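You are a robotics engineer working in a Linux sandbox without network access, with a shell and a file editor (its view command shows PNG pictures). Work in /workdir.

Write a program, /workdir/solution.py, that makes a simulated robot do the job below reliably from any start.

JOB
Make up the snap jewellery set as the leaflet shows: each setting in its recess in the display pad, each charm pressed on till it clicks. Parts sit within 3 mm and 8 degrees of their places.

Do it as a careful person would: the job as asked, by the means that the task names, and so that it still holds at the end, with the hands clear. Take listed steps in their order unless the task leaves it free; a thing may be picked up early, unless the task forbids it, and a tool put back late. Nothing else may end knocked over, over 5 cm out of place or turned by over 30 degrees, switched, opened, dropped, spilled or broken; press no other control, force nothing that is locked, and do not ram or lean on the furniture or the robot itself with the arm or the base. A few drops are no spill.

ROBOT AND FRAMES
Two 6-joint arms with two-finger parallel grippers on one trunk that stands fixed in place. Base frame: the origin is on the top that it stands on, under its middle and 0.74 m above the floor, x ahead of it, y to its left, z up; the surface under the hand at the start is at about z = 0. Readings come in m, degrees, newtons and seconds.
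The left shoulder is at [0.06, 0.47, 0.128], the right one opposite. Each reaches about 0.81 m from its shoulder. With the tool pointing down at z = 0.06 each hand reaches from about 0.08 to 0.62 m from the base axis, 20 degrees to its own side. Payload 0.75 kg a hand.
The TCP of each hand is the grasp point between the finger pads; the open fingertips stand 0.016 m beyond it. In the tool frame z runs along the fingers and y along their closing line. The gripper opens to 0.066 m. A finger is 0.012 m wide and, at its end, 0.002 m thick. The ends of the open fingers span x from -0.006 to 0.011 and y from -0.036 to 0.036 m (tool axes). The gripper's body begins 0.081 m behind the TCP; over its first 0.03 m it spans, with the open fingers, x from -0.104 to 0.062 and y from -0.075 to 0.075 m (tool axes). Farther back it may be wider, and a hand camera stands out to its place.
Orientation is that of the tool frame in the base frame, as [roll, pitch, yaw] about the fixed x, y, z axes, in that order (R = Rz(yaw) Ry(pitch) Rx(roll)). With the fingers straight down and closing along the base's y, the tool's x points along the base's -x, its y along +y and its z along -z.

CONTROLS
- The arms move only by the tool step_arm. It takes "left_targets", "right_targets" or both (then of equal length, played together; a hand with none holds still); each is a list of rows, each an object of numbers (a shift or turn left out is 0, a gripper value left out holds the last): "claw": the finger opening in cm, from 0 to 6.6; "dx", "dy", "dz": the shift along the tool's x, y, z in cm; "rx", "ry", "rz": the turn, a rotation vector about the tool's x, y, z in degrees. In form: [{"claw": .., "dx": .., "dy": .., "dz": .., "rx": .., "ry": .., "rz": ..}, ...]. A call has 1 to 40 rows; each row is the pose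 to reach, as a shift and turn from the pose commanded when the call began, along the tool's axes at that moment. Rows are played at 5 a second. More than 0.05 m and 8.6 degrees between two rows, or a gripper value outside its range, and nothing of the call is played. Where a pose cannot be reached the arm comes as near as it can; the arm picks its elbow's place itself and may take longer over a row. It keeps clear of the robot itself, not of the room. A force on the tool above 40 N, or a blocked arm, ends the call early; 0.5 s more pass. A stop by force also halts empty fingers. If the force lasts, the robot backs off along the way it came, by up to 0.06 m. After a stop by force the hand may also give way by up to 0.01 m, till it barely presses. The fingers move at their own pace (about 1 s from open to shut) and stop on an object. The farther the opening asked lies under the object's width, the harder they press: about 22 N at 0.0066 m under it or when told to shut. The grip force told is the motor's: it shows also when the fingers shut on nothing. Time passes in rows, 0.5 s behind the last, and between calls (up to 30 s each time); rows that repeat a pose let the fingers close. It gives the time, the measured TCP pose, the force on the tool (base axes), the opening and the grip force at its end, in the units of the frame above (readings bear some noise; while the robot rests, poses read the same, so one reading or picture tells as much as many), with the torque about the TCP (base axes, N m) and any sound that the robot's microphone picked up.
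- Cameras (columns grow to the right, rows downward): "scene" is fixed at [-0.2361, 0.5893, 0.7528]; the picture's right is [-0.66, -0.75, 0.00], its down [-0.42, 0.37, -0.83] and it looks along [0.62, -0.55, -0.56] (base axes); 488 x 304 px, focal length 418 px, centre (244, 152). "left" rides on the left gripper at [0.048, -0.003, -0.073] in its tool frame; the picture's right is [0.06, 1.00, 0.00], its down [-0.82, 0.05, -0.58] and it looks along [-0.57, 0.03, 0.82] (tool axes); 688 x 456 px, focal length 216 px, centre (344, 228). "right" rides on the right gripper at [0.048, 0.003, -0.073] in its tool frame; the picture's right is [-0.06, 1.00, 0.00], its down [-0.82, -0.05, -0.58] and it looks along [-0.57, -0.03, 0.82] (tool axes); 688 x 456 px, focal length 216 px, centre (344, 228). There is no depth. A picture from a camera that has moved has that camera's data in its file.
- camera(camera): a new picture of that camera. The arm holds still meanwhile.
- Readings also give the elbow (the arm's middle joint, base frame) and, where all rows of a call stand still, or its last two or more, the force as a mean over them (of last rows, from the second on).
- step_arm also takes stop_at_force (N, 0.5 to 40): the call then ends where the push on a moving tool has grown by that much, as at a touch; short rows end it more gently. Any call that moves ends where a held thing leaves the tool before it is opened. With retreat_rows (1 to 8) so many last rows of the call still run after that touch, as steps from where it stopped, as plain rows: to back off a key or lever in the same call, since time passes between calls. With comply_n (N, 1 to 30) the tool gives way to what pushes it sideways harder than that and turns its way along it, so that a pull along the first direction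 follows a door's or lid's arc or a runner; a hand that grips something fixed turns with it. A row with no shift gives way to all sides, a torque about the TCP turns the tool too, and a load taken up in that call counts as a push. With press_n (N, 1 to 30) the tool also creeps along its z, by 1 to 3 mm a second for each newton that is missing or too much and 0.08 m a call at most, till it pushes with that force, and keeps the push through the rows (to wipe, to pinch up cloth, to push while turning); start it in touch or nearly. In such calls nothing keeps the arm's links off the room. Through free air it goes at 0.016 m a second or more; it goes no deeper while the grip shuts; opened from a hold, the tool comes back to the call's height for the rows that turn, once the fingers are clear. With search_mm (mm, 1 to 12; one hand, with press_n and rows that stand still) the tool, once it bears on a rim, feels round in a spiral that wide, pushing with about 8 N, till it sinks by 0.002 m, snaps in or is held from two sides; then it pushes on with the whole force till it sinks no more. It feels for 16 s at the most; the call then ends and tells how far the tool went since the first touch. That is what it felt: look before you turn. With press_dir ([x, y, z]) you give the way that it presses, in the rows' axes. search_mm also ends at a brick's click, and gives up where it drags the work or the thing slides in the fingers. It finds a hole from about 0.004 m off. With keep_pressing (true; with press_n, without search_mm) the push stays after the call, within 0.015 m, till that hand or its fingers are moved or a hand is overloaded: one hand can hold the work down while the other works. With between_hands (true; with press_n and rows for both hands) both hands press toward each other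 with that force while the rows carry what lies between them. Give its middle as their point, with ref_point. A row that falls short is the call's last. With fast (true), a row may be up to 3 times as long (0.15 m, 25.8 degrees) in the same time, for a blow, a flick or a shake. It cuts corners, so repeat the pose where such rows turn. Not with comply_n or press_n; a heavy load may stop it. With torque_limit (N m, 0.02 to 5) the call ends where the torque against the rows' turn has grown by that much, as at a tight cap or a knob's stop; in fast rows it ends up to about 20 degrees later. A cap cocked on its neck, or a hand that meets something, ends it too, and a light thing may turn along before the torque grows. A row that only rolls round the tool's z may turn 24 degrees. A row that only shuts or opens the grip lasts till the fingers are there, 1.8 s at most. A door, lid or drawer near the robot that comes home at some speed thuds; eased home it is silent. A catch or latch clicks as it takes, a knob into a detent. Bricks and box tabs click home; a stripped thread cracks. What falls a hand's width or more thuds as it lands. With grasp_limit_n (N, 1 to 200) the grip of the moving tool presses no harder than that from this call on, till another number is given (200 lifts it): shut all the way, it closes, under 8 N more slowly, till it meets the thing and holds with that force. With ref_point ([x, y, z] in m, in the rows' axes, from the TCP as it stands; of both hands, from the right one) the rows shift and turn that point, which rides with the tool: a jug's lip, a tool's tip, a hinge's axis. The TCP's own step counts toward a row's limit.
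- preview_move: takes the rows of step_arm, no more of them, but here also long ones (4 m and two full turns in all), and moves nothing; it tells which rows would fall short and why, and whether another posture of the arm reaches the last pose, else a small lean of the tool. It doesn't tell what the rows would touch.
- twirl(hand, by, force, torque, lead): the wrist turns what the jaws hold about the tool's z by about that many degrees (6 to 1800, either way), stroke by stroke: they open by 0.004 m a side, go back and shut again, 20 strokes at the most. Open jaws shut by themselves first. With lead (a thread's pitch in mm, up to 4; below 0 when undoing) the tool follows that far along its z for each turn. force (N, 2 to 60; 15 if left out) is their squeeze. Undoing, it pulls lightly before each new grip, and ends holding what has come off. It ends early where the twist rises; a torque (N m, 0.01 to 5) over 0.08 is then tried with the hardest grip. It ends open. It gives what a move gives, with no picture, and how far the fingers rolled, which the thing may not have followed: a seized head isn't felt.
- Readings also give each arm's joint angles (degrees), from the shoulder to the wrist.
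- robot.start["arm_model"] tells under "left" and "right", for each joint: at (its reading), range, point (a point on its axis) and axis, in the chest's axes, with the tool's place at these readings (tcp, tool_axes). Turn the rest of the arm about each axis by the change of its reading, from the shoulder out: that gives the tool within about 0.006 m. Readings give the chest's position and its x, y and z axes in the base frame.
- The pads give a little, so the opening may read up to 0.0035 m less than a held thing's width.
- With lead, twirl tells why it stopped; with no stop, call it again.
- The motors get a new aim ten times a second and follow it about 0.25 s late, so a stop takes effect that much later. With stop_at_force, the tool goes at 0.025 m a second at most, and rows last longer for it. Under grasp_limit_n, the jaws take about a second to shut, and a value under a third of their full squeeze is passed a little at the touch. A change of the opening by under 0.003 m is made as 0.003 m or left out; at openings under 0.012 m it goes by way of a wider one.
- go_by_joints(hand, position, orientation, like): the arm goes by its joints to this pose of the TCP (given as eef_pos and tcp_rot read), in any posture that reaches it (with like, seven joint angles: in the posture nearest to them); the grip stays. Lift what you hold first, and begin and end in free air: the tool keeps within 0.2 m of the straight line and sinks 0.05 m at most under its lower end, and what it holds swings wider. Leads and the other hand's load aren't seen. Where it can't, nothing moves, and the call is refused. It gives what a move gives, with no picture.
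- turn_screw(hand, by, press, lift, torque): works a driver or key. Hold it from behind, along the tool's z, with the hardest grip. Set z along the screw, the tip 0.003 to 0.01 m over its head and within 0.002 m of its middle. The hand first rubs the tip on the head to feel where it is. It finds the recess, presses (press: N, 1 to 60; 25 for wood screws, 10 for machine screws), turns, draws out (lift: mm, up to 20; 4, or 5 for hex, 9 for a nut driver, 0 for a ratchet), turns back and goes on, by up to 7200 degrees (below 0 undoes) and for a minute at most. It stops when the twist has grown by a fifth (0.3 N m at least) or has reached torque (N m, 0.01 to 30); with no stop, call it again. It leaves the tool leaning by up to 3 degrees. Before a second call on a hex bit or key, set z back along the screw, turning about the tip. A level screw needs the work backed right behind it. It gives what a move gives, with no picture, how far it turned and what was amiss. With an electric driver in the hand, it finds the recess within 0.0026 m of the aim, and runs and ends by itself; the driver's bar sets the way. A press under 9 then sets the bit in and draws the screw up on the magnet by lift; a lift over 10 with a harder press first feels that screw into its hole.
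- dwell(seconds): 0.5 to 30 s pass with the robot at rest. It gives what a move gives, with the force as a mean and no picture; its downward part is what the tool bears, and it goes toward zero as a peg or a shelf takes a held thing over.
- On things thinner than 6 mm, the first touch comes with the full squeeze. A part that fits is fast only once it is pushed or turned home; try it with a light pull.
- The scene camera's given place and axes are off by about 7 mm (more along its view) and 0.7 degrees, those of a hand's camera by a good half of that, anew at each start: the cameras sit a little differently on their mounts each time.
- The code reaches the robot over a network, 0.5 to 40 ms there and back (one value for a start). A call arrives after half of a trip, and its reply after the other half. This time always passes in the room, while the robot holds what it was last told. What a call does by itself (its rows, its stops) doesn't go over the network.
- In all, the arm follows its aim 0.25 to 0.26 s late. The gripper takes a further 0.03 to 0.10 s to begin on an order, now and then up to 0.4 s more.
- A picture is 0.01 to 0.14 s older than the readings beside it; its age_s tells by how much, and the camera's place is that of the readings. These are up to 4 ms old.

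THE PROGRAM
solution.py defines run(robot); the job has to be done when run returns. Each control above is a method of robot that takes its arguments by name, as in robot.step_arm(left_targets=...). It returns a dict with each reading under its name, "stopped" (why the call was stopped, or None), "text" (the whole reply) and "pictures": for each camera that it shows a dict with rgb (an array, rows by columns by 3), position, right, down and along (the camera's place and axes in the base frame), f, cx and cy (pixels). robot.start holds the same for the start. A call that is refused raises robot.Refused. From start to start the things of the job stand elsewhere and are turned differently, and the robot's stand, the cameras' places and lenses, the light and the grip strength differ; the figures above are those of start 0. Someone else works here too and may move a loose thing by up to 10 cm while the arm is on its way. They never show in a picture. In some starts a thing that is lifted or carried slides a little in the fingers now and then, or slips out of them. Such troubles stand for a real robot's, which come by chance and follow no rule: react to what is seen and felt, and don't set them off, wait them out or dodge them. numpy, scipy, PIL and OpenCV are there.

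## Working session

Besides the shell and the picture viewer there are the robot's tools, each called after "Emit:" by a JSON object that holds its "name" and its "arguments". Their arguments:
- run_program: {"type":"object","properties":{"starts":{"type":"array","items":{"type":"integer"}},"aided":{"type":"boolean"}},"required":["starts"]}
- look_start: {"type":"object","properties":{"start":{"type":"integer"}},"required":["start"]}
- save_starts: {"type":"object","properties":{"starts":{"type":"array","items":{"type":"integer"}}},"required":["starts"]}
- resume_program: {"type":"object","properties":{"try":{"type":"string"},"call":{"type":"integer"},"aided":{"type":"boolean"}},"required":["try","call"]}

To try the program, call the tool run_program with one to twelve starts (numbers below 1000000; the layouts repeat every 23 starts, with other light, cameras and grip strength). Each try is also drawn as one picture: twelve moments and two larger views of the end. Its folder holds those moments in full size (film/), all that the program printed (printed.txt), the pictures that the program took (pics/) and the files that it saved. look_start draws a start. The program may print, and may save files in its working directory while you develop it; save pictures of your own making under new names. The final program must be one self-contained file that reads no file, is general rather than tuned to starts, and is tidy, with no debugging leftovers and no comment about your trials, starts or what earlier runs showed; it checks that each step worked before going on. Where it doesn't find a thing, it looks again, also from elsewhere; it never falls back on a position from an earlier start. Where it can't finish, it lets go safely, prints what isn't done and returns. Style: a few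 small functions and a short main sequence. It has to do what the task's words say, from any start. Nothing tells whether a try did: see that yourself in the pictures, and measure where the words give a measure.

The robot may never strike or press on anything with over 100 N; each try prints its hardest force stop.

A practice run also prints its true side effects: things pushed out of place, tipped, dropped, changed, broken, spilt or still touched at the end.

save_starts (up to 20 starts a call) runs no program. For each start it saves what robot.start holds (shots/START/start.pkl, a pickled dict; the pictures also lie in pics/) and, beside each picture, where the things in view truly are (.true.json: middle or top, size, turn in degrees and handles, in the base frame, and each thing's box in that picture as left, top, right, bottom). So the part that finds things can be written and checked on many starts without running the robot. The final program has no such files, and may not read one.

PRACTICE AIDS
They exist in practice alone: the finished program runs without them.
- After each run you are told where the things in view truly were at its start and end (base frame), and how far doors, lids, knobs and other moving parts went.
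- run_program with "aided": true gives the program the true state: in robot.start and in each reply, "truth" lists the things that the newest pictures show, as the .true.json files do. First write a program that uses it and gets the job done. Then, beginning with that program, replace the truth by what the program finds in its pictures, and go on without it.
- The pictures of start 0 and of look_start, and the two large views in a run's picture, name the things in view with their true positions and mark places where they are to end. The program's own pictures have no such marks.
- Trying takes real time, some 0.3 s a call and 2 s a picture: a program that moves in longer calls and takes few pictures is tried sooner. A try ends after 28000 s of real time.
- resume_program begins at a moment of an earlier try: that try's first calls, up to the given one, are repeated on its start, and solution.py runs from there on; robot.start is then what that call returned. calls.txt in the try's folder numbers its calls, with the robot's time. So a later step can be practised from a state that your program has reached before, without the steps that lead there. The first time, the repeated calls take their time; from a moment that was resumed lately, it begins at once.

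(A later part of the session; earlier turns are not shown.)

```bash
cd /workdir && cat src/f_find.py src/g_bench.py src/h_move.py
```

```text
# ---------------------------------------------------------------- finding the parts

# Log colours become (red - green, blue - green, brightness); in these terms, how a charm's
# body differs from the flower printed on it.
TO_DYE = np.array([(1, 0, 0), (-1, -1, 0.4), (0, 1, 0)], np.float32)
DYES = {colour: np.float32(dye) / norm(np.float32(dye)) for colour, dye in {
    "pink": (0.42, 0.17, -0.21), "white": (-0.27, -0.02, 0.18), "blue": (-0.19, 0.32, -0.22),
    "green": (-0.33, -0.27, -0.14), "yellow": (0.09, -0.5, -0.07)}.items()}
AROUND = np.c_[np.cos(np.arange(8) * np.pi / 4), np.sin(np.arange(8) * np.pi / 4)]


def fuse(views, grid, measure):
    """The mean of `measure` over top views on a grid, favouring steep and near cameras."""
    total, weights = 0, 1e-9
    for view in views:
        sight = view.pose[:3, 3] - grid
        weight = (view.sees(grid) * sight[..., 2] ** 6 / norm(sight) ** 8).astype(np.float32)
        total = total + weight[..., None] * measure(sample(view.tone, view.project(grid)))
        weights = weights + weight
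    return total / weights[..., None]


def edge_directions(top):
    """Per pixel, the doubled angle of the edge there as a vector, of length 1 if it is strong."""
    along_x, along_y = (cv2.Sobel(top, -1, *order, scale=1 / 8) for order in ((0, 1), (1, 0)))
    xx, yy, xy = ((a * b).sum(-1) for a, b in ((along_x,) * 2, (along_y,) * 2, (along_x, along_y)))
    return np.stack([xx - yy, 2 * xy], -1) / (xx + yy + 0.04 ** 2)[..., None]


def match_outline(directions, shape, step):
    """For each pixel, how well the outline fits with its origin there, and at which yaw."""
    margin = int(0.11 / step)
    padded = np.pad(directions, ((margin, margin), (margin, margin), (0, 0)))
    layers = [padded @ np.float32([np.cos(a), np.sin(a)]) for a in np.arange(12) * np.pi / 6]
    rows, columns = directions.shape[:2]
    best, best_yaw = np.zeros((2, rows, columns), np.float32)
    thin = slice(None, None, len(shape.points) // 45 + 1)
    for yaw in np.arange(0, 2 * np.pi, 2.5 * MM / norm(shape.points).max()):
        cells = np.round(apply(flat(0, 0, 0, yaw), shape.points[thin]) / step).astype(int) + margin
        angles = np.arctan2(shape.normals[thin, 1], shape.normals[thin, 0]) + yaw
        score = np.zeros_like(best)
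        for (i, j, _), layer in zip(cells, np.round(angles * 12 / np.pi).astype(int) % 12):
            score += layers[layer][i:i + rows, j:j + columns]
        score /= len(cells)
        best_yaw[score > best] = yaw
        np.maximum(best, score, out=best)
    return best, best_yaw


def flower_contrast(dye, step):
    """Per pixel, the dye at eight places round it, where a charm's body would be, less its own."""
    soft = cv2.GaussianBlur(dye, (0, 0), 0.6 * MM / step)
    middle = cv2.GaussianBlur(dye, (0, 0), 1.4 * MM / step)
    return np.stack([cv2.warpAffine(soft, np.c_[np.eye(2), way * 6.2 * MM / step], dye.shape[1::-1],
                                    borderMode=cv2.BORDER_REPLICATE) - middle for way in AROUND])


def flower_score(contrast, colour):
    """High where the contrast is that of this colour all the way round."""
    along, mean = np.sort(contrast @ DYES[colour], 0), contrast.mean(0)
    return along[:2].mean(0) - norm(mean - along.mean(0)[..., None] * DYES[colour])


def peaks(score, least, count):
    """The indices of the highest local maxima."""
    found = np.argwhere((score >= cv2.dilate(score, np.ones((9, 9)))) & (score > least))
    return sorted(map(tuple, found), key=lambda index: -score[index])[:count]


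def locate_charm(view, colour, pose, reach):
    """The pose of a charm within `reach` of `pose` and at its height, from its flower; or None."""
    step, half = 0.4 * MM, np.full(2, reach + 8 * MM)
    local = table_grid(-half, half, step, 0)
    grid = apply(pose, local + (0, 0, CHARM_TOP))
    dye = sample(view.tone, view.project(grid)) @ TO_DYE
    score = flower_score(flower_contrast(dye, step), colour) * (norm(local) < reach) * view.sees(grid)
    if score.max() < 0.03:
        return None
    middle, level = local.reshape(-1, 3)[score.argmax()], dye @ DYES[colour]
    for _ in range(6):
        radius = norm(local - middle)
        petals = np.median(level[radius < 3.2 * MM])
        body = np.median(level[(radius > 5 * MM) & (radius < 6.5 * MM)])
        weight = np.clip(2.5 * (body - level) / max(body - petals, 0.05) - 0.75, 0, 1)
        weight = np.where(radius < 2 * MM, 1, weight) * np.clip((5.6 * MM - radius) / MM, 0, 1)
        middle = np.average(local.reshape(-1, 3), 0, weight.ravel())
    return pose @ frame(middle)


# ---------------------------------------------------------------- what lies where

ON_BENCH = (3 * MM, 3 * MM, 1e-5, 1e-5, 1e-5, 0.08)
SURVEY = [(-0.13, -0.27), (0.03, -0.27), (0.17, -0.27), (0.12, -0.04), (0.17, 0.22), (0.03, 0.26),
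          (-0.02, 0.14), (-0.18, 0.22), (-0.27, 0.1), (-0.13, -0.03), (-0.28, -0.1)]


class Thing:
    """A setting or a charm (known by its colour), with the pose of its underside."""

    def __init__(self, kind, pose):
        self.kind, self.pose, self.shape = kind, pose, shape_of(kind)
        self.held = None  # its pose in the tool frame, while it is in a hand

    def rim(self):
        return apply(self.pose, self.shape.points)

    def middle(self):
        return self.rim().mean(0)

    def box(self):
        low, high = self.shape.points.min(0), self.shape.points.max(0) + (0, 0, PLATE + STUD)
        return self.pose @ frame((low + high) / 2), (high - low) / 2


class Bench:
    """The pad, the furniture round it, and the parts that are loose or already mounted."""

    def __init__(self, pad, arms):
        self.pad, self.floor = pad, raised(pad, -FELT)
        self.furniture = [(self.floor @ pose, half) for pose, half in FURNITURE] + robot_boxes(arms)
        self.loose, self.mounted = [], []
        self.empty, self.trouble_spot = list(LEAFLET), pad[:3, 3]
        self.wanted = Counter(kind for kind, _, _ in LEAFLET)
        self.wanted.update(colour for _, _, charms in LEAFLET for colour, _, _ in charms)

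    def boxes(self, but=()):
        """Everything that the hand must not touch, the bench top aside."""
        return (self.furniture + [(self.pad @ frame((0, 0, -0.01)), (0.0865, 0.1165, 0.0105))]
                + [thing.box() for thing in self.loose + self.mounted if thing not in but])

    def mount(self, thing):
        self.loose.remove(thing)
        self.mounted.append(thing)
        self.wanted[thing.kind] -= 1

    def surface(self, points):
        """The points moved up or down onto the bench top or the pad's felt."""
        on_pad = (np.abs(apply(inverse(self.pad), points)[..., :2]) < (0.086, 0.116)).all(-1)
        return np.concatenate([points[..., :2], FELT * on_pad[..., None]], -1)

    def scan(self, views, low, high):
        """Find anew the loose parts that lie between two corners."""
        step = 1.4 * MM
        grid = self.surface(table_grid(low - 0.05, high + 0.05, step, 0))
        found = [thing for thing in self.loose if (thing.middle()[:2] < low).any()
                 or (thing.middle()[:2] > high).any()]
        known = self.furniture + [thing.box() for thing in found + self.mounted]
        free = distances(grid + (0, 0, 5 * MM), known) > 2 * MM
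        missing = self.wanted - Counter(thing.kind for thing in found)

        def cover(rim):
            inside = np.zeros(free.shape, np.uint8)
            cells = ((rim - grid[0, 0])[:, 1::-1] / step).round().astype(np.int32)
            cv2.fillConvexPoly(inside, cv2.convexHull(cells), 1)
            return cv2.dilate(inside, np.ones((5, 5))) > 0

        directions = fuse(views, grid + (0, 0, PLATE), edge_directions).astype(np.float32)
        off_pad = grid[..., 2] == 0
        for kind, shape in SETTINGS.items():
            for _ in range(missing[kind]):
                score, yaw = match_outline(directions * (free & off_pad)[..., None], shape, step)
                for index in peaks(score * free, 0.68, 1):
                    found.append(Thing(kind, flat(*grid[index], yaw[index])))
                    free &= ~cover(found[-1].rim())
                    print("   found", kind, grid[index].round(3), round(float(score[index]), 2))
        contrast = flower_contrast(fuse(views, grid + (0, 0, CHARM_TOP), lambda t: t @ TO_DYE), step)
        for colour in DYES:
            score = flower_score(contrast, colour) * free
            for index in peaks(score, 0.1, missing[colour]):
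                found.append(Thing(colour, flat(*grid[index])))
                free &= ~cover(found[-1].rim())
                print("   found", colour, grid[index].round(3), round(float(score[index]), 2))
        self.loose = found
# ---------------------------------------------------------------- moving about

TUCKED = np.array([0, -5, 100, 0, 85, 0]) * DEG
HOVER = 0.06
BENCH_TOP = (frame((0, 0, -1)), (2, 2, 1))
# Looks at the pad that bring out an arm's errors: distance, roll, sideways lean, forward lean.
CALIBRATION = [(0.16, 35, 0, 0), (0.12, 95, 0, 0), (0.12, 0, 0, 22), (0.12, 0, 22, 0),
               (0.1, 0, 0, -13), (0.12, 0, -22, 0), (0.12, -85, 0, 0), (0.07, -25, 0, 0)]


def travel(arm, bench, goal, claw=None):
    """Go to a posture, rising and drawing in on the way as far as it takes to stay clear."""
    if goal is None:
        raise Mishap("the place is out of reach")
    if not arm.anchored:
        arm.anchor()
    points, boxes = hand_points(max(arm.width, claw or 0)), bench.boxes() + [BENCH_TOP]
    if arm.load:
        points = np.vstack([points, apply(arm.load.held, arm.load.shape.points[::4])])
    ends = clearance([arm.tcp(), arm.tcp(goal)], points, boxes)
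    t = np.linspace(0, 1, 21)[1:, None]
    line = arm.q + (3 * t ** 2 - 2 * t ** 3) * (goal - arm.q)
    bow = np.sqrt(4 * t * (1 - t)) * (TUCKED - line) * (0, 1, 1, 1, 1, 0)
    routes = []
    for share in (0, 0.1, 0.2, 0.35, 0.5, 0.75, 1):
        path = line + share * bow
        routes.append((clearance([arm.tcp(q) for q in path], points, boxes), path))
        if routes[-1][0] > min(0.025, ends - 3 * MM):
            break
    path = max(routes, key=lambda route: route[0])[1]
    arm.move(*path, claw=claw, pace=0.025 if arm.load else 0.04)
    if np.abs(arm.q - goal).max() > 3 * DEG:
        arm.aim, arm.anchored = arm.q - arm.softness(arm.q)[0], False
        raise Mishap("the arm fell short")


def back_off(arm, distance=HOVER):
    """Draw the hand back along its fingers, as far as the arm can."""
    for share in (1, 0.6, 0.3):
        goal = arm.solve(arm.tcp() @ frame((0, 0, -distance * share)))
        if goal is not None:
            return arm.move(goal, pace=0.015)


def park(arm, bench):
    travel(arm, bench, TUCKED, claw=OPEN)


def viewpoint(arm, bench, point, distance, roll=0, side=0, lean=0):
    """A posture that shows `point` ahead of the fingers, leant as little as will do; or None."""
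    x, y, _ = point - apply(arm.base(), arm.pivots[1])
    for extra in (0, 8, -8, 16, -16, 24, -24, 32, 40, 48):
        pose = (tool_pose(point, np.arctan2(y, x), (lean + extra) * DEG, side * DEG)
                @ flat(0, 0, 0, roll * DEG) @ frame((-0.03, 0, -distance)))
        if clearance([pose], hand_points(OPEN), bench.boxes() + [BENCH_TOP]) > 0.03:
            q = arm.solve(pose)
            if q is not None:
                return q
    return None


def look_from(arm, bench, postures):
    """Pictures from those of the postures that the arm can take."""
    views = []
    for q in postures:
        if q is not None:
            try:
                travel(arm, bench, q, claw=OPEN)
                views.append(arm.look())
            except Mishap:
                continue
    return views


def sight_pad(view, bench):
    """The pad's pose in this picture, tracked from where it was or searched for; or None."""
    model = pad_model(bench.empty)
    pose, count, share = refine([view], model, bench.pad, [0.03] * 3 + [0.1] * 3, (14, 9, 6, 4, 2))
    if share < 0.6:
        pose, count, share = find_pad(view, model, bench.pad)
    return pose if share > 0.6 and count > 120 else None


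def calibrate(arm, bench, distance_added=0.0):
    """Measure the arm's errors from looks at the pad."""
    sightings = []
    for distance, roll, side, lean in [(0.24, 0, 0, 0)] + CALIBRATION:
        q = viewpoint(arm, bench, bench.pad[:3, 3], distance + distance_added, roll, side, lean)
        for view in look_from(arm, bench, [q]):
            pose = sight_pad(view, bench)
            if pose is not None:
                sightings.append((view, view.edges(pad_model(bench.empty), pose, 2)))
                miss = fit_errors(arm, sightings, bench.pad)
    arm.calibrated = len(sightings) >= 5 and miss < 0.6
    print("calib", arm.side, len(sightings), round(miss, 2))
    return arm.calibrated


def survey(arm, bench, roll=0):
    """Look over the whole bench for the loose parts."""
    points = apply(bench.floor, [(x, y, 0) for x, y in SURVEY])
    views = look_from(arm, bench, [viewpoint(arm, bench, p, 0.22, roll, lean=-8) for p in points])
    if views:
        bench.scan(views, bench.floor[:2, 3] - 0.4, bench.floor[:2, 3] + (0.23, 0.36))


def look_round(arm, bench, point):
    """Look for the loose parts near one point, from several sides."""
    points = bench.surface(point + np.array([(-0.05, 0, 0), (0.03, 0.05, 0), (0.03, -0.05, 0)]))
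    views = look_from(arm, bench, [viewpoint(arm, bench, p, 0.17, roll)
                                   for p, roll in zip(points, (0, 40, -40))])
    if views:
        bench.scan(views, point[:2] - 0.13, point[:2] + 0.13)
```

```bash
cd /workdir && cat src/i_pick.py src/j_job.py src/dev.py al.py
```

```text
# ---------------------------------------------------------------- picking up and putting down

def grip_pose(thing, along, heading, lean):
    """The tool's pose in a part's frame, with the fingertips just clear of what it lies on."""
    height = (3.5 if thing.shape is CHARM else 2.5) * MM + 5 * MM * abs(np.sin(lean))
    return tool_pose((along, 0, height), heading, lean) @ frame(-PADS)


def opening(thing):
    return min(OPEN, thing.shape.width + 14 * MM)


def room_at(arm, pose, width, boxes):
    """The clearance for coming down to a tool pose, up to 12 mm; -1 if it is out of reach."""
    hover = pose @ frame((0, 0, -HOVER))
    room = min(clearance([pose, raised(pose, 0.015)], hand_points(width), boxes),
               clearance([hover], hand_points(OPEN), boxes), 12 * MM)
    low = clearance([pose], hand_points(width)[18:hand_points(0).shape[0] // 2], [BENCH_TOP])
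    if room < 0 or low < 8 * MM or arm.solve(pose) is None or arm.solve(hover) is None:
        return -1
    return room


def plan_grip(arms, bench, thing):
    """The best arm and grip for a part: upright, roomy, and by the right arm where possible."""
    round_part = thing.shape is CHARM
    headings = np.arange(0, 2 * np.pi, 15 * DEG if round_part else np.pi)
    options = [(abs(lean) + 3 * rank + 20 * (arm.side == "left"), arm, along, heading, lean)
               for arm in arms for rank, along in enumerate(thing.shape.grips)
               for heading in headings for lean in (0, 7, -7, 14, -14, 22, -22, 30, -30, 38, -38)]
    boxes, best = bench.boxes(but=[thing]), (np.inf,)
    for cost, arm, along, heading, lean in sorted(options, key=lambda option: option[0]):
        if cost > best[0]:
            break
        grip = grip_pose(thing, along * MM, heading, lean * DEG)
        pose = thing.pose @ grip
        room = room_at(arm, pose, opening(thing), boxes)
        if room > 0:
            cost += 3 * (12 - room / MM) + 0.5 * abs(arm.solve(pose)[5])
            best = min(best, (cost, arm, grip, lean), key=lambda option: option[0])
    if len(best) == 1:
        raise Mishap("no way to grip it")
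    return best[1:]


def sight(view, thing, pose, spread=ON_BENCH):
    """A part's exact pose in a close picture, given roughly; None if it is not there."""
    if thing.shape is CHARM:
        return locate_charm(view, thing.kind, pose, 7 * MM)
    pose, count, share = refine([view], setting_model(thing.kind), pose, spread, (6, 4, 3, 2))
    print("   sight", thing.kind, count, round(share, 2))
    return pose if share > 0.45 and count > 8 else None


def pick_up(arm, bench, thing, grip):
    """Take a loose part off the bench and note how it sits in the hand."""
    bench.trouble_spot = thing.middle()
    travel(arm, bench, arm.solve(thing.pose @ grip @ frame((0, 0, -HOVER))), claw=OPEN)
    pose = sight(arm.look(), thing, thing.pose)
    if pose is None:
        raise Mishap("it is no longer there")
    thing.pose = pose
    arm.line_up(pose @ grip, 0.016, 1.2 * MM, claw=opening(thing))
    arm.lower((pose @ grip)[:3, 3])
    arm.grip(0)
    if not -4 * MM < arm.width - thing.shape.width < 2 * MM:
        raise Mishap("the fingers did not close on it")
    view = arm.look()
    held = inverse(view.tcp) @ pose
    held[1, 3] = 0
    pose = sight(view, thing, level(view.tcp @ held, pose[2, 3]))
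    if pose is None:
        raise Mishap("it does not show between the fingers")
    thing.held = inverse(view.tcp) @ pose
    bench.loose.remove(thing)
    arm.load = thing
    back_off(arm)


def check_hold(view, thing):
    """See whether the part has shifted in the fingers."""
    before = thing.held
    pose = sight(view, thing, view.tcp @ thing.held, (3 * MM, 0.3 * MM, 0.4 * MM, 0.005, 0.05, 0.005))
    if pose is None or view.width < thing.shape.width - 4 * MM:
        raise Mishap("it slipped in the fingers")
    thing.held = inverse(view.tcp) @ pose
    print("   held", ((thing.held - before)[:3, 3] / MM).round(1), (thing.held[:3, 3] / MM).round(1))


def let_go(arm, rise=HOVER):
    width, arm.load = arm.load.shape.width, None
    arm.grip(width + 8 * MM)
    back_off(arm, rise)


def staging_place(arm, right, bench, thing):
    """A free place near by where this arm can leave the part for an upright grip of the right."""
    spots = apply(bench.floor, table_grid((-0.22, -0.32), (0.14, 0.27), 0.02, 0).reshape(-1, 3))
    boxes = bench.boxes()
    reach = norm((spots - apply(right.base(), right.pivots[1]))[:, :2])
    spots = spots[(reach > 0.25) & (reach < 0.54) & (distances(spots, boxes) > 0.025)]
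    spots = spots[np.argsort(norm(spots - thing.pose[:3, 3]))]
    along = thing.shape.grips[0] * MM
    for gap in (0.02, 0.008):
        for spot in spots:
            for turn in (0, 30, -30, 60, -60, 90, -90):
                pose = flat(*spot, yaw_of(thing.pose) + turn * DEG) @ flat(-along, 0)
                if (distances(apply(pose, thing.shape.points), boxes).min() > gap
                        and room_at(arm, pose @ inverse(thing.held), opening(thing), boxes) > gap / 2
                        and any(room_at(right, pose @ grip_pose(thing, along, heading, 0),
                                        opening(thing), boxes) > gap / 2 for heading in (0, np.pi))):
                    return pose
    raise Mishap("no free place to put it down")


def put_down(arm, right, bench):
    """Leave the held part on the bench, handy for the right arm."""
    thing = arm.load
    pose = staging_place(arm, right, bench, thing)
    travel(arm, bench, arm.solve(pose @ inverse(thing.held) @ frame((0, 0, -HOVER))))
    check_hold(arm.look(), thing)
    goal = pose @ inverse(thing.held)
    arm.line_up(goal, 0.016, 2 * MM)
    arm.lower(goal[:3, 3], push=1 * MM)
    thing.pose = level(arm.tcp() @ thing.held, 0)
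    bench.loose.append(thing)
    let_go(arm)


def fetch(arms, bench, kind):
    """Get a part of this kind into the right hand, by way of a better place if it lies badly."""
    right = arms[0]
    for _ in range(3):
        things = [thing for thing in bench.loose if thing.kind == kind]
        if not things:
            raise Mishap("it was not found")
        thing = min(things, key=lambda t: norm((t.pose - bench.pad)[:2, 3]))
        arm, grip, lean = plan_grip(arms, bench, thing)
        print(kind, arm.side, lean, thing.pose[:2, 3].round(3))
        if arm is not right:
            park(right, bench)
            if not arm.calibrated and not calibrate(arm, bench, 0.05):
                raise Mishap("the left camera did not find the pad")
        pick_up(arm, bench, thing, grip)
        if arm is right and abs(lean) < 15:
            return thing
        put_down(arm, right, bench)
        if arm is not right:
            park(arm, bench)
    raise Mishap("it could not be brought within reach")


# ---------------------------------------------------------------- the assembly

IN_RECESS = (MM, MM, 1e-5, 1e-5, 1e-5, 0.02)
ATTEMPTS = 6


def track_pad(view, bench):
    """Bring the pad's place, and that of what is mounted on it, up to date."""
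    pose, count, share = refine([view], pad_model(bench.empty), bench.pad,
                                (3 * MM, 3 * MM, 1e-5, 1e-5, 1e-5, 0.02), (6, 3, 2))
    print("   pad", count, round(share, 2), ((pose - bench.pad)[:2, 3] / MM).round(1))
    if share < 0.4 or count < 40:
        raise Mishap("the pad is not where it was")
    for thing in bench.mounted:
        thing.pose = pose @ inverse(bench.pad) @ thing.pose
    bench.pad = pose


def look_at_pad(arm, bench, point):
    posture = viewpoint(arm, bench, point, 0.08)
    travel(arm, bench, posture, claw=OPEN)
    view = arm.look()
    track_pad(view, bench)
    return view


def seat_setting(arm, bench, recess):
    """Lay the held setting into its recess and see that it lies there."""
    setting, place = arm.load, raised(recess[1], -RECESS_DEPTH)
    travel(arm, bench, arm.solve(raised(bench.pad @ place @ inverse(setting.held), 0.04)))
    view = arm.look()
    track_pad(view, bench)
    check_hold(view, setting)
    goal = bench.pad @ place @ inverse(setting.held)
    arm.line_up(raised(goal, RECESS_DEPTH), 6 * MM, 0.4 * MM)
    arm.lower(goal[:3, 3], push=2 * MM)
    print("   down", ((arm.tcp() - goal)[:3, 3] / MM).round(1), arm.push)
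    if arm.tcp()[2, 3] > goal[2, 3] + MM:
        arm.press(4 * MM)
        print("   down", ((arm.tcp() - goal)[:3, 3] / MM).round(1), arm.push)
    sunk = arm.tcp()[2, 3] < goal[2, 3] + MM
    setting.pose = bench.pad @ place
    bench.loose.append(setting)
    let_go(arm)
    view = look_at_pad(arm, bench, setting.middle())
    pose = sight(view, setting, bench.pad @ place)
    if pose is None:
        raise Mishap("it does not show in its recess")
    setting.pose = pose
    off = norm(setting.rim() - apply(bench.pad @ place, setting.shape.points)).max()
    print("   seated", round(off / MM, 1), ((inverse(bench.pad @ place) @ pose)[:2, 3] / MM).round(1))
    if off > RECESS_PLAY + (0.8 * MM if sunk else 0):
        setting.pose = raised(pose, RECESS_DEPTH)
        raise Mishap("it rests on the rim of its recess")
    bench.empty = [other for other in bench.empty if other is not recess]
    bench.mount(setting)
    return setting


def roomiest(arm, bench, setting, seat, held, width):
    """The turn about a stud that leaves the fingers the most room, with the least wrist roll."""
    boxes, options = bench.boxes(but=[setting]), []
    for turn in np.arange(0, 2 * np.pi, 15 * DEG):
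        pose = seat @ flat(0, 0, 0, turn) @ inverse(held)
        room = min(room_at(arm, pose, width, boxes), 7 * MM)
        if room > 0:
            options.append((0.7 * abs(arm.solve(pose)[5]) - room / MM, turn))
    if not options:
        raise Mishap("the stud is out of reach")
    return flat(0, 0, 0, min(options)[1]) @ inverse(held)


def press_home(arm, most, goal):
    """Push down in steps till the charm snaps or the push has reached `most` newtons."""
    for _ in range(most // 4):
        print("      ", ((arm.tcp() - goal)[:3, 3] / MM).round(1), arm.push, arm.snapped)
        if arm.snapped or arm.push > most - 2:
            break
        arm.press(4 * MM)
    print("     =", ((arm.tcp() - goal)[:3, 3] / MM).round(1), arm.push, arm.snapped)


def press_with_tips(arm, bench, charm):
    """Press on the charm's top with the shut fingers."""
    arm.grip(0)
    goal = tool_pose(apply(charm.pose, (0, 0, CHARM_TOP)), yaw_of(arm.tcp()) + np.pi) @ frame(-PADS)
    arm.line_up(goal, 8 * MM, 0.7 * MM)
    arm.lower(goal[:3, 3], push=2 * MM)
    press_home(arm, 32, goal)
    back_off(arm, 0.03)


def mount_charm(arm, bench, setting, x, y):
    """Set the held charm on a stud and press it on till it snaps."""
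    charm, stud = arm.load, flat(x * MM, y * MM, PLATE)
    hold = roomiest(arm, bench, setting, setting.pose @ stud, charm.held, CHARM.width + 8 * MM)
    stud = stud @ hold @ charm.held
    travel(arm, bench, arm.solve(raised(setting.pose @ stud @ inverse(charm.held), 0.04)
                                 @ frame((-0.025, 0, 0))))
    view = arm.look()
    track_pad(view, bench)
    check_hold(view, charm)
    pose = sight(view, setting, setting.pose, IN_RECESS)
    if pose is not None:
        print("   set", ((pose - setting.pose)[:2, 3] / MM).round(1))
        setting.pose = pose
    goal = setting.pose @ stud @ inverse(charm.held)
    arm.snapped = False
    arm.line_up(raised(goal, 2.5 * MM), 6.5 * MM, 0.45 * MM)
    print("   above", ((arm.landing_miss(raised(goal, 2.5 * MM))) / MM).round(1), "roll", round(arm.q[5] / DEG))
    arm.lower(goal[:3, 3], push=2 * MM)
    press_home(arm, 20, goal)
    charm.pose = setting.pose @ stud
    bench.loose.append(charm)
    let_go(arm, 0.03)
    if not arm.snapped:
        press_with_tips(arm, bench, charm)
    if not arm.snapped:
        raise Mishap("it did not snap on")
    bench.mount(charm)


def recover(arms, bench):
    """After a mishap: put down what is still held, draw back and see where things lie."""
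    right, left = arms
    for arm in arms:
        if arm.load:
            bench.trouble_spot = arm.tcp()[:3, 3]
            if arm.width > arm.load.shape.width - 4 * MM:
                back_off(arm, 0.03)
                put_down(arm, right, bench)
            arm.load = None
        if arm.tcp()[2, 3] < 0.06:
            arm.grip(arm.width + 8 * MM)
            back_off(arm)
    if np.abs(left.q - TUCKED).max() > 20 * DEG:
        park(left, bench)
    look_round(right, bench, bench.trouble_spot)


def fit_part(arms, bench, kind, fit, *where):
    """Fetch a part and fit it, looking for it again and starting over when that goes wrong."""
    for attempt in range(ATTEMPTS):
        try:
            if attempt:
                recover(arms, bench)
            if not any(thing.kind == kind for thing in bench.loose):
                survey(arms[0], bench, (0, 45, -45)[attempt % 3])
            fetch(arms, bench, kind)
            return fit(arms[0], bench, *where)
        except (Mishap, arms[0].robot.Refused) as trouble:
            print(f"!!! {kind}: {trouble}")
    raise Mishap(f"the {kind} part could not be fitted")


def set_up(robot):
    """Clear the left arm away, find the pad, measure the right arm against it, find the parts."""
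    arms = right, left = Arm(robot, "right"), Arm(robot, "left")
    bench = Bench(flat(0.33, -0.2, FELT), arms)
    if left.tcp()[1, 3] < 0.3:
        park(left, bench)
    view, = look_from(right, bench, [viewpoint(right, bench, bench.pad[:3, 3], 0.26, 45)])
    pose = sight_pad(view, bench)
    pad = flat(pose[0, 3], pose[1, 3], FELT, 0 if abs(yaw_of(pose)) < 7 * DEG else yaw_of(pose))
    fit_errors(right, [(view, view.edges(pad_model(LEAFLET), pose, 2))], pad)
    calibrate(right, Bench(pad, arms))
    bench = Bench(pad, arms)
    robot.note('calib', (right.errors, bench.pad))
    survey(right, bench)
    return arms, bench


def run(robot):
    arms, bench = set_up(robot)
    settings = [fit_part(arms, bench, recess[0], seat_setting, recess) for recess in LEAFLET]
    for setting, (_, _, charms) in zip(settings, LEAFLET):
        for colour, x, y in charms:
            fit_part(arms, bench, colour, mount_charm, setting, x, y)
    look_at_pad(arms[0], bench, bench.pad[:3, 3])
    print("ALL DONE")


# ---- dev wrapper
import pickle, traceback, time
class Logged:
    def __init__(s, robot):
        s.r=robot; s.start=robot.start; s.Refused=robot.Refused; s.log=[('start',None,robot.start)]
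    def __getattr__(s,name):
        f=getattr(s.r,name)
        def g(**k):
            r=f(**k); s.log.append((name,k,r)); return r
        return g
    def note(s,tag,data): s.log.append(('note',tag,data))
_look=Arm.look
def _logged_look(self):
    import sys
    v=_look(self); f=sys._getframe(1); tag=f.f_code.co_name
    if tag=='look_from': tag=f.f_back.f_code.co_name
    self.robot.note(tag,(v.q,v.width,self.errors.copy())); return v
Arm.look=_logged_look
_run=run
_print=print; printed=[]; CUR=[]
def print(*a):
    l=' '.join(map(str,a)); printed.append((sum(x[0]!="note" for x in CUR[0].log)-1 if CUR else 0,l))
    if not CUR: _print(l)
def run(robot):
    R=Logged(robot); t=time.time(); CUR.append(R)
    try: _run(R)
    except Mishap as e: print('!!! END',e)
    except Exception: print('!!!',traceback.format_exc()[-600:])
    open('detail.txt','w').write(''.join(f'[{n}] {l}\n' for n,l in printed))
    for n,l in printed:
        if l.startswith('!!!') or l.startswith('ALL'): _print(n,l)
    _print('real',round(time.time()-t),'cpu',round(time.process_time()),'calls',len(R.log))
    pickle.dump(R.log,open('log.pkl','wb'))
Arm.landing_miss=lambda s,p:(s.tcp(s.landing(p[:3,3])*(0,1,0,0,0,0)+s.q*(1,0,1,1,1,1))-p)[:3,3]
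from dev import *
from scipy.ndimage import gaussian_filter1d
import itertools
STUDS={'slide':[(0,0),(26,0),(52,0),(78,0)],'pendant':[(0,0),(26,0),(52,0)],'heart':[(0,14.4),(0,-14.4),(24.8,0)],'earring':[(0,0)]}
A8=np.arange(12)*np.pi/6; RING=np.c_[np.cos(A8),np.sin(A8),0*A8]
G=dict(contours=[(-0.8,8,0),(0.2,7,0)],rings=[(1.6,12,0),(2.6,10,0)],g0=0.03,sig=2.0)
OUT={k:SETTINGS[k][:2] for k in SETTINGS}
def contours(kind,eye,G=G):
    p,n=OUT[kind]; P=[];N=[]
    for d,z,near in G['contours']:
        k=((eye-p)*n).sum(1)>0 if near else slice(None); P.append((p+d*MM*n+(0,0,z*MM))[k]); N.append(n[k])
    for x,y in STUDS[kind]:
        for r,z,near in G['rings']:
            q=(np.array([x,y,z])+r*RING)*MM; k=((eye-q)*RING).sum(1)>0 if near else slice(None); P.append(q[k]); N.append(RING[k])
    return np.vstack(P),np.vstack(N)
def ridges(v,pts,nr,reach,G=G):
    off=np.arange(-reach,reach+.1,0.25); pix,ac,sl=v.profiles(pts,nr,off); s=norm(sl)
    return pix,ac,s/(gaussian_filter1d(s,G['sig']*4,axis=1)+G['g0'])*v.sees(pts)[:,None]
def align(v,kind,pose,passes,G=G):
    mid=frame(OUT[kind][0].mean(0)+(0,0,PLATE)); L=norm(OUT[kind][0]-mid[:3,3]).max()
    for step,counts in passes:
        eye=apply(inverse(pose),v.pose[:3,3]); pts,nr=contours(kind,eye,G); reach=int(3*max(counts)*step*v.f/norm(eye))+6
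        pix,ac,R=ridges(v,apply(pose,pts),nr@pose[:3,:3].T,reach,G)
        ray=(eye-mid[:3,3])/(eye-mid[:3,3])[2]
        B=step*np.array([[1,0,0,0,0,0],[0,1,0,0,0,0],[0,0,0,0,0,1/L],[*(2*ray),0,0,0]])
        mv=lambda x: pose@mid@frame(x[:3],x[3:])@inverse(mid)
        J=np.array([((v.project(apply(mv(b),pts))-pix)*ac).sum(1) for b in B])
        grid=np.array(list(itertools.product(*[range(-c,c+1) for c in counts])))
        idx=np.clip(np.round((grid@J+reach)*4).astype(int),0,R.shape[1]-1)
        sc=R[np.arange(len(R)),idx].sum(1)/v.sees(apply(pose,pts)).sum()
        w=np.exp((sc-sc.max())/0.004); pose=mv((w@grid/w.sum())@B)
    return pose,sc.max()
PASS=[(0.6*MM,(7,7,5,0)),(0.25*MM,(4,4,3,4)),(0.12*MM,(3,3,3,3))]
if __name__=='__main__':
    C=[c for c in cases() if c[3]['tilt']<=1]; t0=time.time(); F=[]
    for v,k,P,t,st in C: F.append(align(v,k,P,PASS))
    print(len(C),time.time()-t0)
    ims=[];lab=[]; ds=np.arange(-3,3.01,.1); zs=np.arange(-2,14.1,.5)
    for i,kind in enumerate(SETTINGS):
        M=np.zeros((3,len(zs),len(ds))); Wt=np.zeros(3)
        for (v,k,P,t,st),(Q,s) in zip(C,F):
            if k!=kind or st not in('grip','air'): continue
            eye=apply(inverse(Q),v.pose[:3,3]); p,n=OUT[k]; near=((eye-p)*n).sum(1)>0
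            sp=np.vstack([(np.array([x,y,0])+3*RING)*MM for x,y in STUDS[k]]); sn=np.tile(RING,(len(STUDS[k]),1))
            for j,(pp,nn) in enumerate(((p[near],n[near]),(p[~near],n[~near]),(sp,sn))):
                if not len(pp): continue
                ok=v.sees(apply(Q,pp+(0,0,PLATE))); pp,nn=pp[ok],nn[ok]
                if not len(pp): continue
                for a,z in enumerate(zs):
                    w=apply(Q,pp+(0,0,z*MM)); nw=nn@Q[:3,:3].T; pix,ac,R=ridges(v,w,nw,12); sc=((v.project(w+nw*MM)-pix)*ac).sum(1)
                    idx=np.clip(np.round((ds[:,None]*sc+12)*4).astype(int),0,R.shape[1]-1); M[j,a]+=R[np.arange(len(R)),idx].sum(1)
                Wt[j]+=len(pp)
        for j in range(3):
            m=M[j]/Wt[j]; im=cv2.applyColorMap(np.clip((m-0.3)*330,0,255).astype(np.uint8),cv2.COLORMAP_JET)[::-1,:,::-1]
            im=cv2.resize(im,None,fx=6,fy=8,interpolation=cv2.INTER_NEAREST)
            for d in range(-3,4):
                for z in range(0,14,2): cv2.drawMarker(im,(int((d+3.05)*60),int((14.25-z)*16)),(255,255,255),0,9 if z==8 or d==0 else 3)
            ims.append(im); lab.append(kind+' '+['near','far','stud'][j])
    mont(ims,3,'a',labels=lab)
    for kind in SETTINGS:
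        for state in('bench','grip','air','pad'):
            d=np.array([[*((inverse(P)@Q)[:3,3]/MM),yaw_of(inverse(P)@Q)/DEG,s] for (v,k,P,t,st),(Q,s) in zip(C,F) if k==kind and st==state])
            if len(d): print(kind,state,len(d),d.mean(0).round(2),d.std(0).round(2))
```

```bash
cd /workdir && cat dev.py tools.py mkdata.py; ls runs; ls runs/012*; cat x_common.py | head -60
```

```text
from tools import *
from core import *
import core,time
class Fake: pass
def replay(run,side='right'):
    """calibrated views of a logged survey run"""
    L=load(run); r=Fake(); r.start=L[0][2]; A=Arm(r,side)
    A.errors,pad=[l[2] for l in L if l[1]=='calib'][0]
    V=[];truth={}
    for i,(n,k,x) in enumerate(L):
        if n!='note':
            for t in x.get('truth',[]): truth[(t['name'],tuple(t['centre']))]=t
        if n=='camera':
            A.q,A.width=L[i+1][2]; v=View(A,x['pictures'][side]); v.tag=L[i+1][1]; V.append(v)
    W=pad@inverse(flat(*true_pad(truth.values(),pad),FELT,0))
    return A,pad,V,list(truth.values()),W
def mosaic(V,grid):
    s=0;ws=1e-9
    for v in V:
        d=grid-v.pose[:3,3]; w=v.sees(grid)*(-d[...,2]/norm(d))**6/norm(d)**2
        s=s+w[...,None]*sample(v.rgb,v.project(grid)); ws=ws+w
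    return (s/ws[...,None]).astype(np.uint8)

def true_pad(T,pad):
    off={'display pad':(0,0),'moulding base plate':(0,.562),'mould box leaflet':(.264,.562),'jewellery leaflet':(.264,0)}
    for k,o in off.items():
        for t in T:
            if t['name']==k:
                if abs(t['yaw']+90)>0.5: print('YAW',t)
                return np.array(t['centre'][:2])-o
    g=np.round((pad[:2,3]-(.375,-.188))/.05)*.05+(.375,-.188); print('guessed pad',g); return g
def part_pose(t,W):
    off,back={'hair':(0,45),'long':(90,30),'heart':(-90,13.5),'drop':(90,6.5)}.get(t['name'].split()[0],(0,0))
    return W@flat(*t['centre'][:2],t['centre'][2]-0.006 if t['centre'][2]>0.0065 else 0,(t['yaw']+off)*DEG)@flat(-back*MM,0)
KIND={'hair slide':'slide','long pendant':'pendant','heart brooch':'heart','drop earring':'earring'}
def patch(v,P,lo,hi,step,z,im=None):
    return sample(v.rgb if im is None else im,v.project(apply(P,table_grid(lo,hi,step,z))))
def replay005(run):
    import json
    L=load(run); r=Fake(); r.start=L[0][2]; A=Arm(r,'right'); V=[]; model=pad_model(LEAFLET); S=[]; pad=flat(.375,-.188,FELT)
    for i,l in enumerate(L[1:]):
        A.read(l[2]); p=l[3]['pictures']['right']; A.q=A.unchain(camera_pose(p)@inverse(A.mount),A.q); v=View(A,p); v.tag='x'; V.append(v)
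        if i==0 or 7<=i<28:
            P,n,sh=find_pad(v,model,pad) if i==0 else refine([v],model,pad,[0.03]*3+[0.1]*3,(14,9,6,4,2))
            if sh>.7: S.append((v,v.edges(model,P,2))); fit_errors(A,S,pad)
    for v in V: v.place()
    return A,pad,V[7:],json.load(open(f'shots/{run[9:]}/pics/000_scene.true.json'))['things'],np.eye(4)
def views(run):
    """all views of a logged run (3-tuple notes), with the truth shown in each"""
    L=load(run); r=Fake(); r.start=L[0][2]; V=[]; call=0
    for i,(n,k,x) in enumerate(L):
        if n not in('note','start'): call+=1
        if n=='camera':
            A=Arm(r,k['camera']); A.q,A.width,A.errors=L[i+1][2]; v=View(A,x['pictures'][k['camera']]); v.tag=L[i+1][1]; v.truth=x.get('truth',[]); v.call=call; V.append(v)
    pad=[l[2] for l in L if l[1]=='calib'][0][1]
    T=[t for v in V for t in v.truth]
    W=pad@inverse(flat(*true_pad(T,pad),FELT,0)) if T else None
    return V,pad,W
def overlay(v,P,kind,size=60,scale=5,gamma=0.7,found=True):
    c=v.project(apply(P,shape_of(kind).points).mean(0)).round().astype(int)
    im=cv2.getRectSubPix(v.rgb,(2*size+1,2*size+1),tuple(map(float,c)))
    im=cv2.resize((255*(im/255)**gamma).astype(np.uint8),None,fx=scale,fy=scale,interpolation=cv2.INTER_CUBIC)
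    def dot(p,col):
        for q in p: cv2.circle(im,tuple(((q-c+size+0.5)*scale-0.5).round().astype(int)),1,col,-1)
    if kind in SETTINGS:
        m=setting_model(kind); pts=m(apply(inverse(P),v.pose[:3,3]))[0]; dot(v.project(apply(P,pts)),(255,0,0))
        if found: dot(v.edges(m,P,3)[1],(0,255,0))
    else:
        dot(v.project(apply(P,CHARM.points*0.5+(0,0,CHARM_TOP))),(255,0,0)); dot(v.project(apply(P,CHARM.points+(0,0,0.005))),(0,255,0))
    return im
class FakeArm:
    def __init__(s,d): s.d=d; s.q=d['q']; s.width=d['width']; s.side=d['side']; s.load=None
    def tcp(s,q=None): return s.d['tcp']
    def eye(s): return inverse(s.d['tcp'])@s.d['pose']
def mkview(d):
    v=View(FakeArm(d),dict(rgb=cv2.imdecode(d['rgb'],1),f=d['f'],cx=d['centre'][0]+.5,cy=d['centre'][1]+.5)); v.d=d; v.name=f"{d['run'][1:3]}s{d['run'][9:]}c{d['call']}"; return v
def cases(kinds=SETTINGS):
    """(view, kind, true pose, state)"""
    for d in pickle.load(open('data.pkl','rb')):
        v=None
        for t in d['truth']:
            k=KIND.get(t['name'])
            if k in kinds:
                P=part_pose(t,d['W']); z=t['centre'][2]
                if z<0.0065: P[2,3]=0
                if 0.02<z<0.0225 : P[2,3]=FELT-RECESS_DEPTH
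                l=apply(inverse(d['tcp']),apply(P,SETTINGS[k].points.mean(0)))
                if abs(l[1])<0.015 and abs(l[0])<0.045 and l[2]<0.11:
                    v=v or mkview(d); yield v,k,P,t,('grip' if l[2]<0.03 and z<0.03 else 'air' if l[2]<0.04 else 'pad' if z>0.015 else 'bench')
def aims(run,side='right'):
    """per step_arm call: (index, q before, list of aims, q after, reply)"""
    LL=load(run); L=[l for l in LL if l[0]!='note']; r0=Fake(); r0.start=L[0][2]; A=Arm(r0,side); A.errors=[l[2] for l in LL if l[1]=='calib'][0][0]; aim=A.aim; out=[]
    for i,(n,k,r) in enumerate(L):
        if n=='go_by_joints' and k['hand']==side: aim=np.radians(k['like'])[JOINTS]; A.read(r)
        if n=='step_arm' and side+'_targets' in k:
            P=A.chain(aim)[0]; As=[]; a=aim
            for w in k[side+'_targets']:
                a=A.unchain(P@frame(np.array([w['dx'],w['dy'],w['dz']])/100,np.radians([w['rx'],w['ry'],w['rz']])),a); As.append(a)
            q0=A.q; A.read(r); out.append((i,q0,np.array([aim]+As),A.q,r)); aim=a
    return A,out
import pickle,cv2,numpy as np
np.set_printoptions(precision=4,suppress=True,linewidth=200)
def mont(ims,cols,name,scale=1.0,flip=False,labels=None):
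    ims=[np.ascontiguousarray(i[::-1,::-1]) if flip else i.copy() for i in ims]
    ims=[cv2.cvtColor(i,cv2.COLOR_GRAY2RGB) if i.ndim==2 else i for i in ims]
    if scale!=1: ims=[cv2.resize(i,None,fx=scale,fy=scale,interpolation=cv2.INTER_AREA if scale<1 else cv2.INTER_CUBIC) for i in ims]
    h=max(i.shape[0] for i in ims); w=max(i.shape[1] for i in ims)
    ims=[cv2.copyMakeBorder(i,0,h-i.shape[0],0,w-i.shape[1],cv2.BORDER_CONSTANT) for i in ims]
    if labels is not None:
        for i,l in zip(ims,labels): cv2.putText(i,str(l),(3,14),0,0.45,(255,0,0),1,cv2.LINE_AA)
    while len(ims)%cols: ims.append(np.zeros_like(ims[0]))
    m=np.vstack([np.hstack(ims[i:i+cols]) for i in range(0,len(ims),cols)])
    cv2.imwrite(f'/workdir/v/{name}.png',m[...,::-1])
def load(run): return pickle.load(open(f'/workdir/runs/{run}/log.pkl','rb'))
"""collect close views of settings with their true poses -> data.pkl"""
from dev import *
import sys,os
D=pickle.load(open('data.pkl','rb')) if os.path.exists('data.pkl') else []
for run in sys.argv[1:]:
    V,pad,W=views(run)
    for v in V:
        if v.tag in('calibrate','survey','set_up','look_round'): continue
        D.append(dict(run=run,call=v.call,tag=v.tag,side=v.arm.side,rgb=cv2.imencode('.png',v.rgb.astype(np.uint8))[1],f=v.f,centre=v.centre,pose=v.pose,tcp=v.tcp,width=v.width,truth=v.truth,W=W,pad=pad,q=v.q))
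pickle.dump(D,open('data.pkl','wb')); print(len(D))
002_start1
004_start0
005_start0
005_start17
005_start4
005_start7
006_start0
006_start7
007_start0
007_start7
008_start0
008_start11
008_start4
009_start0
010_start0
011_start0
011_start23
011_start46
012_start1
012_start2
012_start3
012_start5
012_start6
012_start8
runs/012_start1:
calls.txt
film
film.png
log.pkl
pics
printed.txt
solution.py

runs/012_start2:
calls.txt
film
film.png
log.pkl
pics
printed.txt
solution.py

runs/012_start3:
calls.txt
film
film.png
log.pkl
pics
printed.txt
solution.py

runs/012_start5:
calls.txt
film
film.png
log.pkl
pics
printed.txt
solution.py

runs/012_start6:
calls.txt
film
film.png
log.pkl
pics
printed.txt
solution.py

runs/012_start8:
calls.txt
film
film.png
log.pkl
pics
printed.txt
solution.py
CAL=[(0.16,0,0,0),(0.12,-60,0,0),(0.12,35,22,0),(0.12,35,0,22),(0.10,35,-13,0),(0.12,35,0,-22),(0.12,120,0,0),(0.07,60,0,0)]
def snap(robot,arm,tag):
    v=arm.look(); robot.note(tag,(v.q,v.width)); return v
def calib(robot,R):
    model=pad_model(LEAFLET)
    R.move(R.solve(gaze((0.33,-0.2,0),0.27,0,0)),claw=OPEN); v=snap(robot,R,'first')
    pad,n,share=find_pad(v,model,flat(0.33,-0.2))
    S=[(v,v.edges(model,pad,2))]; pad=flat(pad[0,3],pad[1,3],FELT,yaw_of(pad)); fit_errors(R,S,pad)
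    for d,h,l,s in CAL:
        q=R.solve(gaze(pad[:3,3],d,h,l,s))
        if q is None: continue
        R.move(q); v=snap(robot,R,'cal')
        p,n,share=refine([v],model,pad,[0.03]*3+[0.1]*3,(14,9,6,4,2))
        if share<0.5: p,n,share=find_pad(v,model,pad)
        if share>0.5: S.append((v,v.edges(model,p,2)))
        m=fit_errors(R,S,pad)
    robot.note('calib',(R.errors,pad)); return pad
def landing(arm,point):
    q=arm.q.copy(); k=[1,3,4]
    for _ in range(3):
        J=arm.base()[:3,:3]@arm.chain(q+arm.errors[:6])[1][:3]
        q[k]+=np.linalg.solve(J[:,k],point-arm.tcp(q)[:3,3])
    return q
def line_up(arm,pose,height,tol,claw=None):
    q=arm.solve(pose); q[1]+=height/arm.chain(q)[1][2,1]
    arm.move(q,claw=claw,pace=0.02); last=np.zeros(6); out=[]
    for _ in range(6):
        e=landing(arm,pose[:3,3])-arm.q; e[1]=0; out.append((e[3:5]*200).round(1).tolist())
        if norm(e)*0.2<tol: break
        sag,lead=arm.softness(arm.q); s=np.sign(e)*(np.abs(e)*0.2>tol/2)
        aim=np.where((s==last)&(s!=0),arm.aim+e,arm.q+e*np.abs(s)-sag+0.5*lead*s); last=s
        arm.play([aim,aim])
    print('  lineup',out)
def lower(arm,point,extra=0,rows=3,claw=None):
    sag,lead=arm.softness(arm.q); aim=arm.q-sag; aim[1]=landing(arm,point)[1]-sag[1]+lead[1]+extra
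    return arm.play(list(np.linspace(arm.q-sag,aim,rows+1)[1:])+[aim],claw)
def say(arm,tag,r,point):
    print(' ',tag,((arm.tcp()[:3,3]-point)*1000).round(1),'F',r['right_contact_force'],'w',r['right_grip_width'],r['right_grip_force'],r['stopped'] or '',[l for l in r['text'].split('\n') if not l.startswith(('left','right','chest','clock'))])
```

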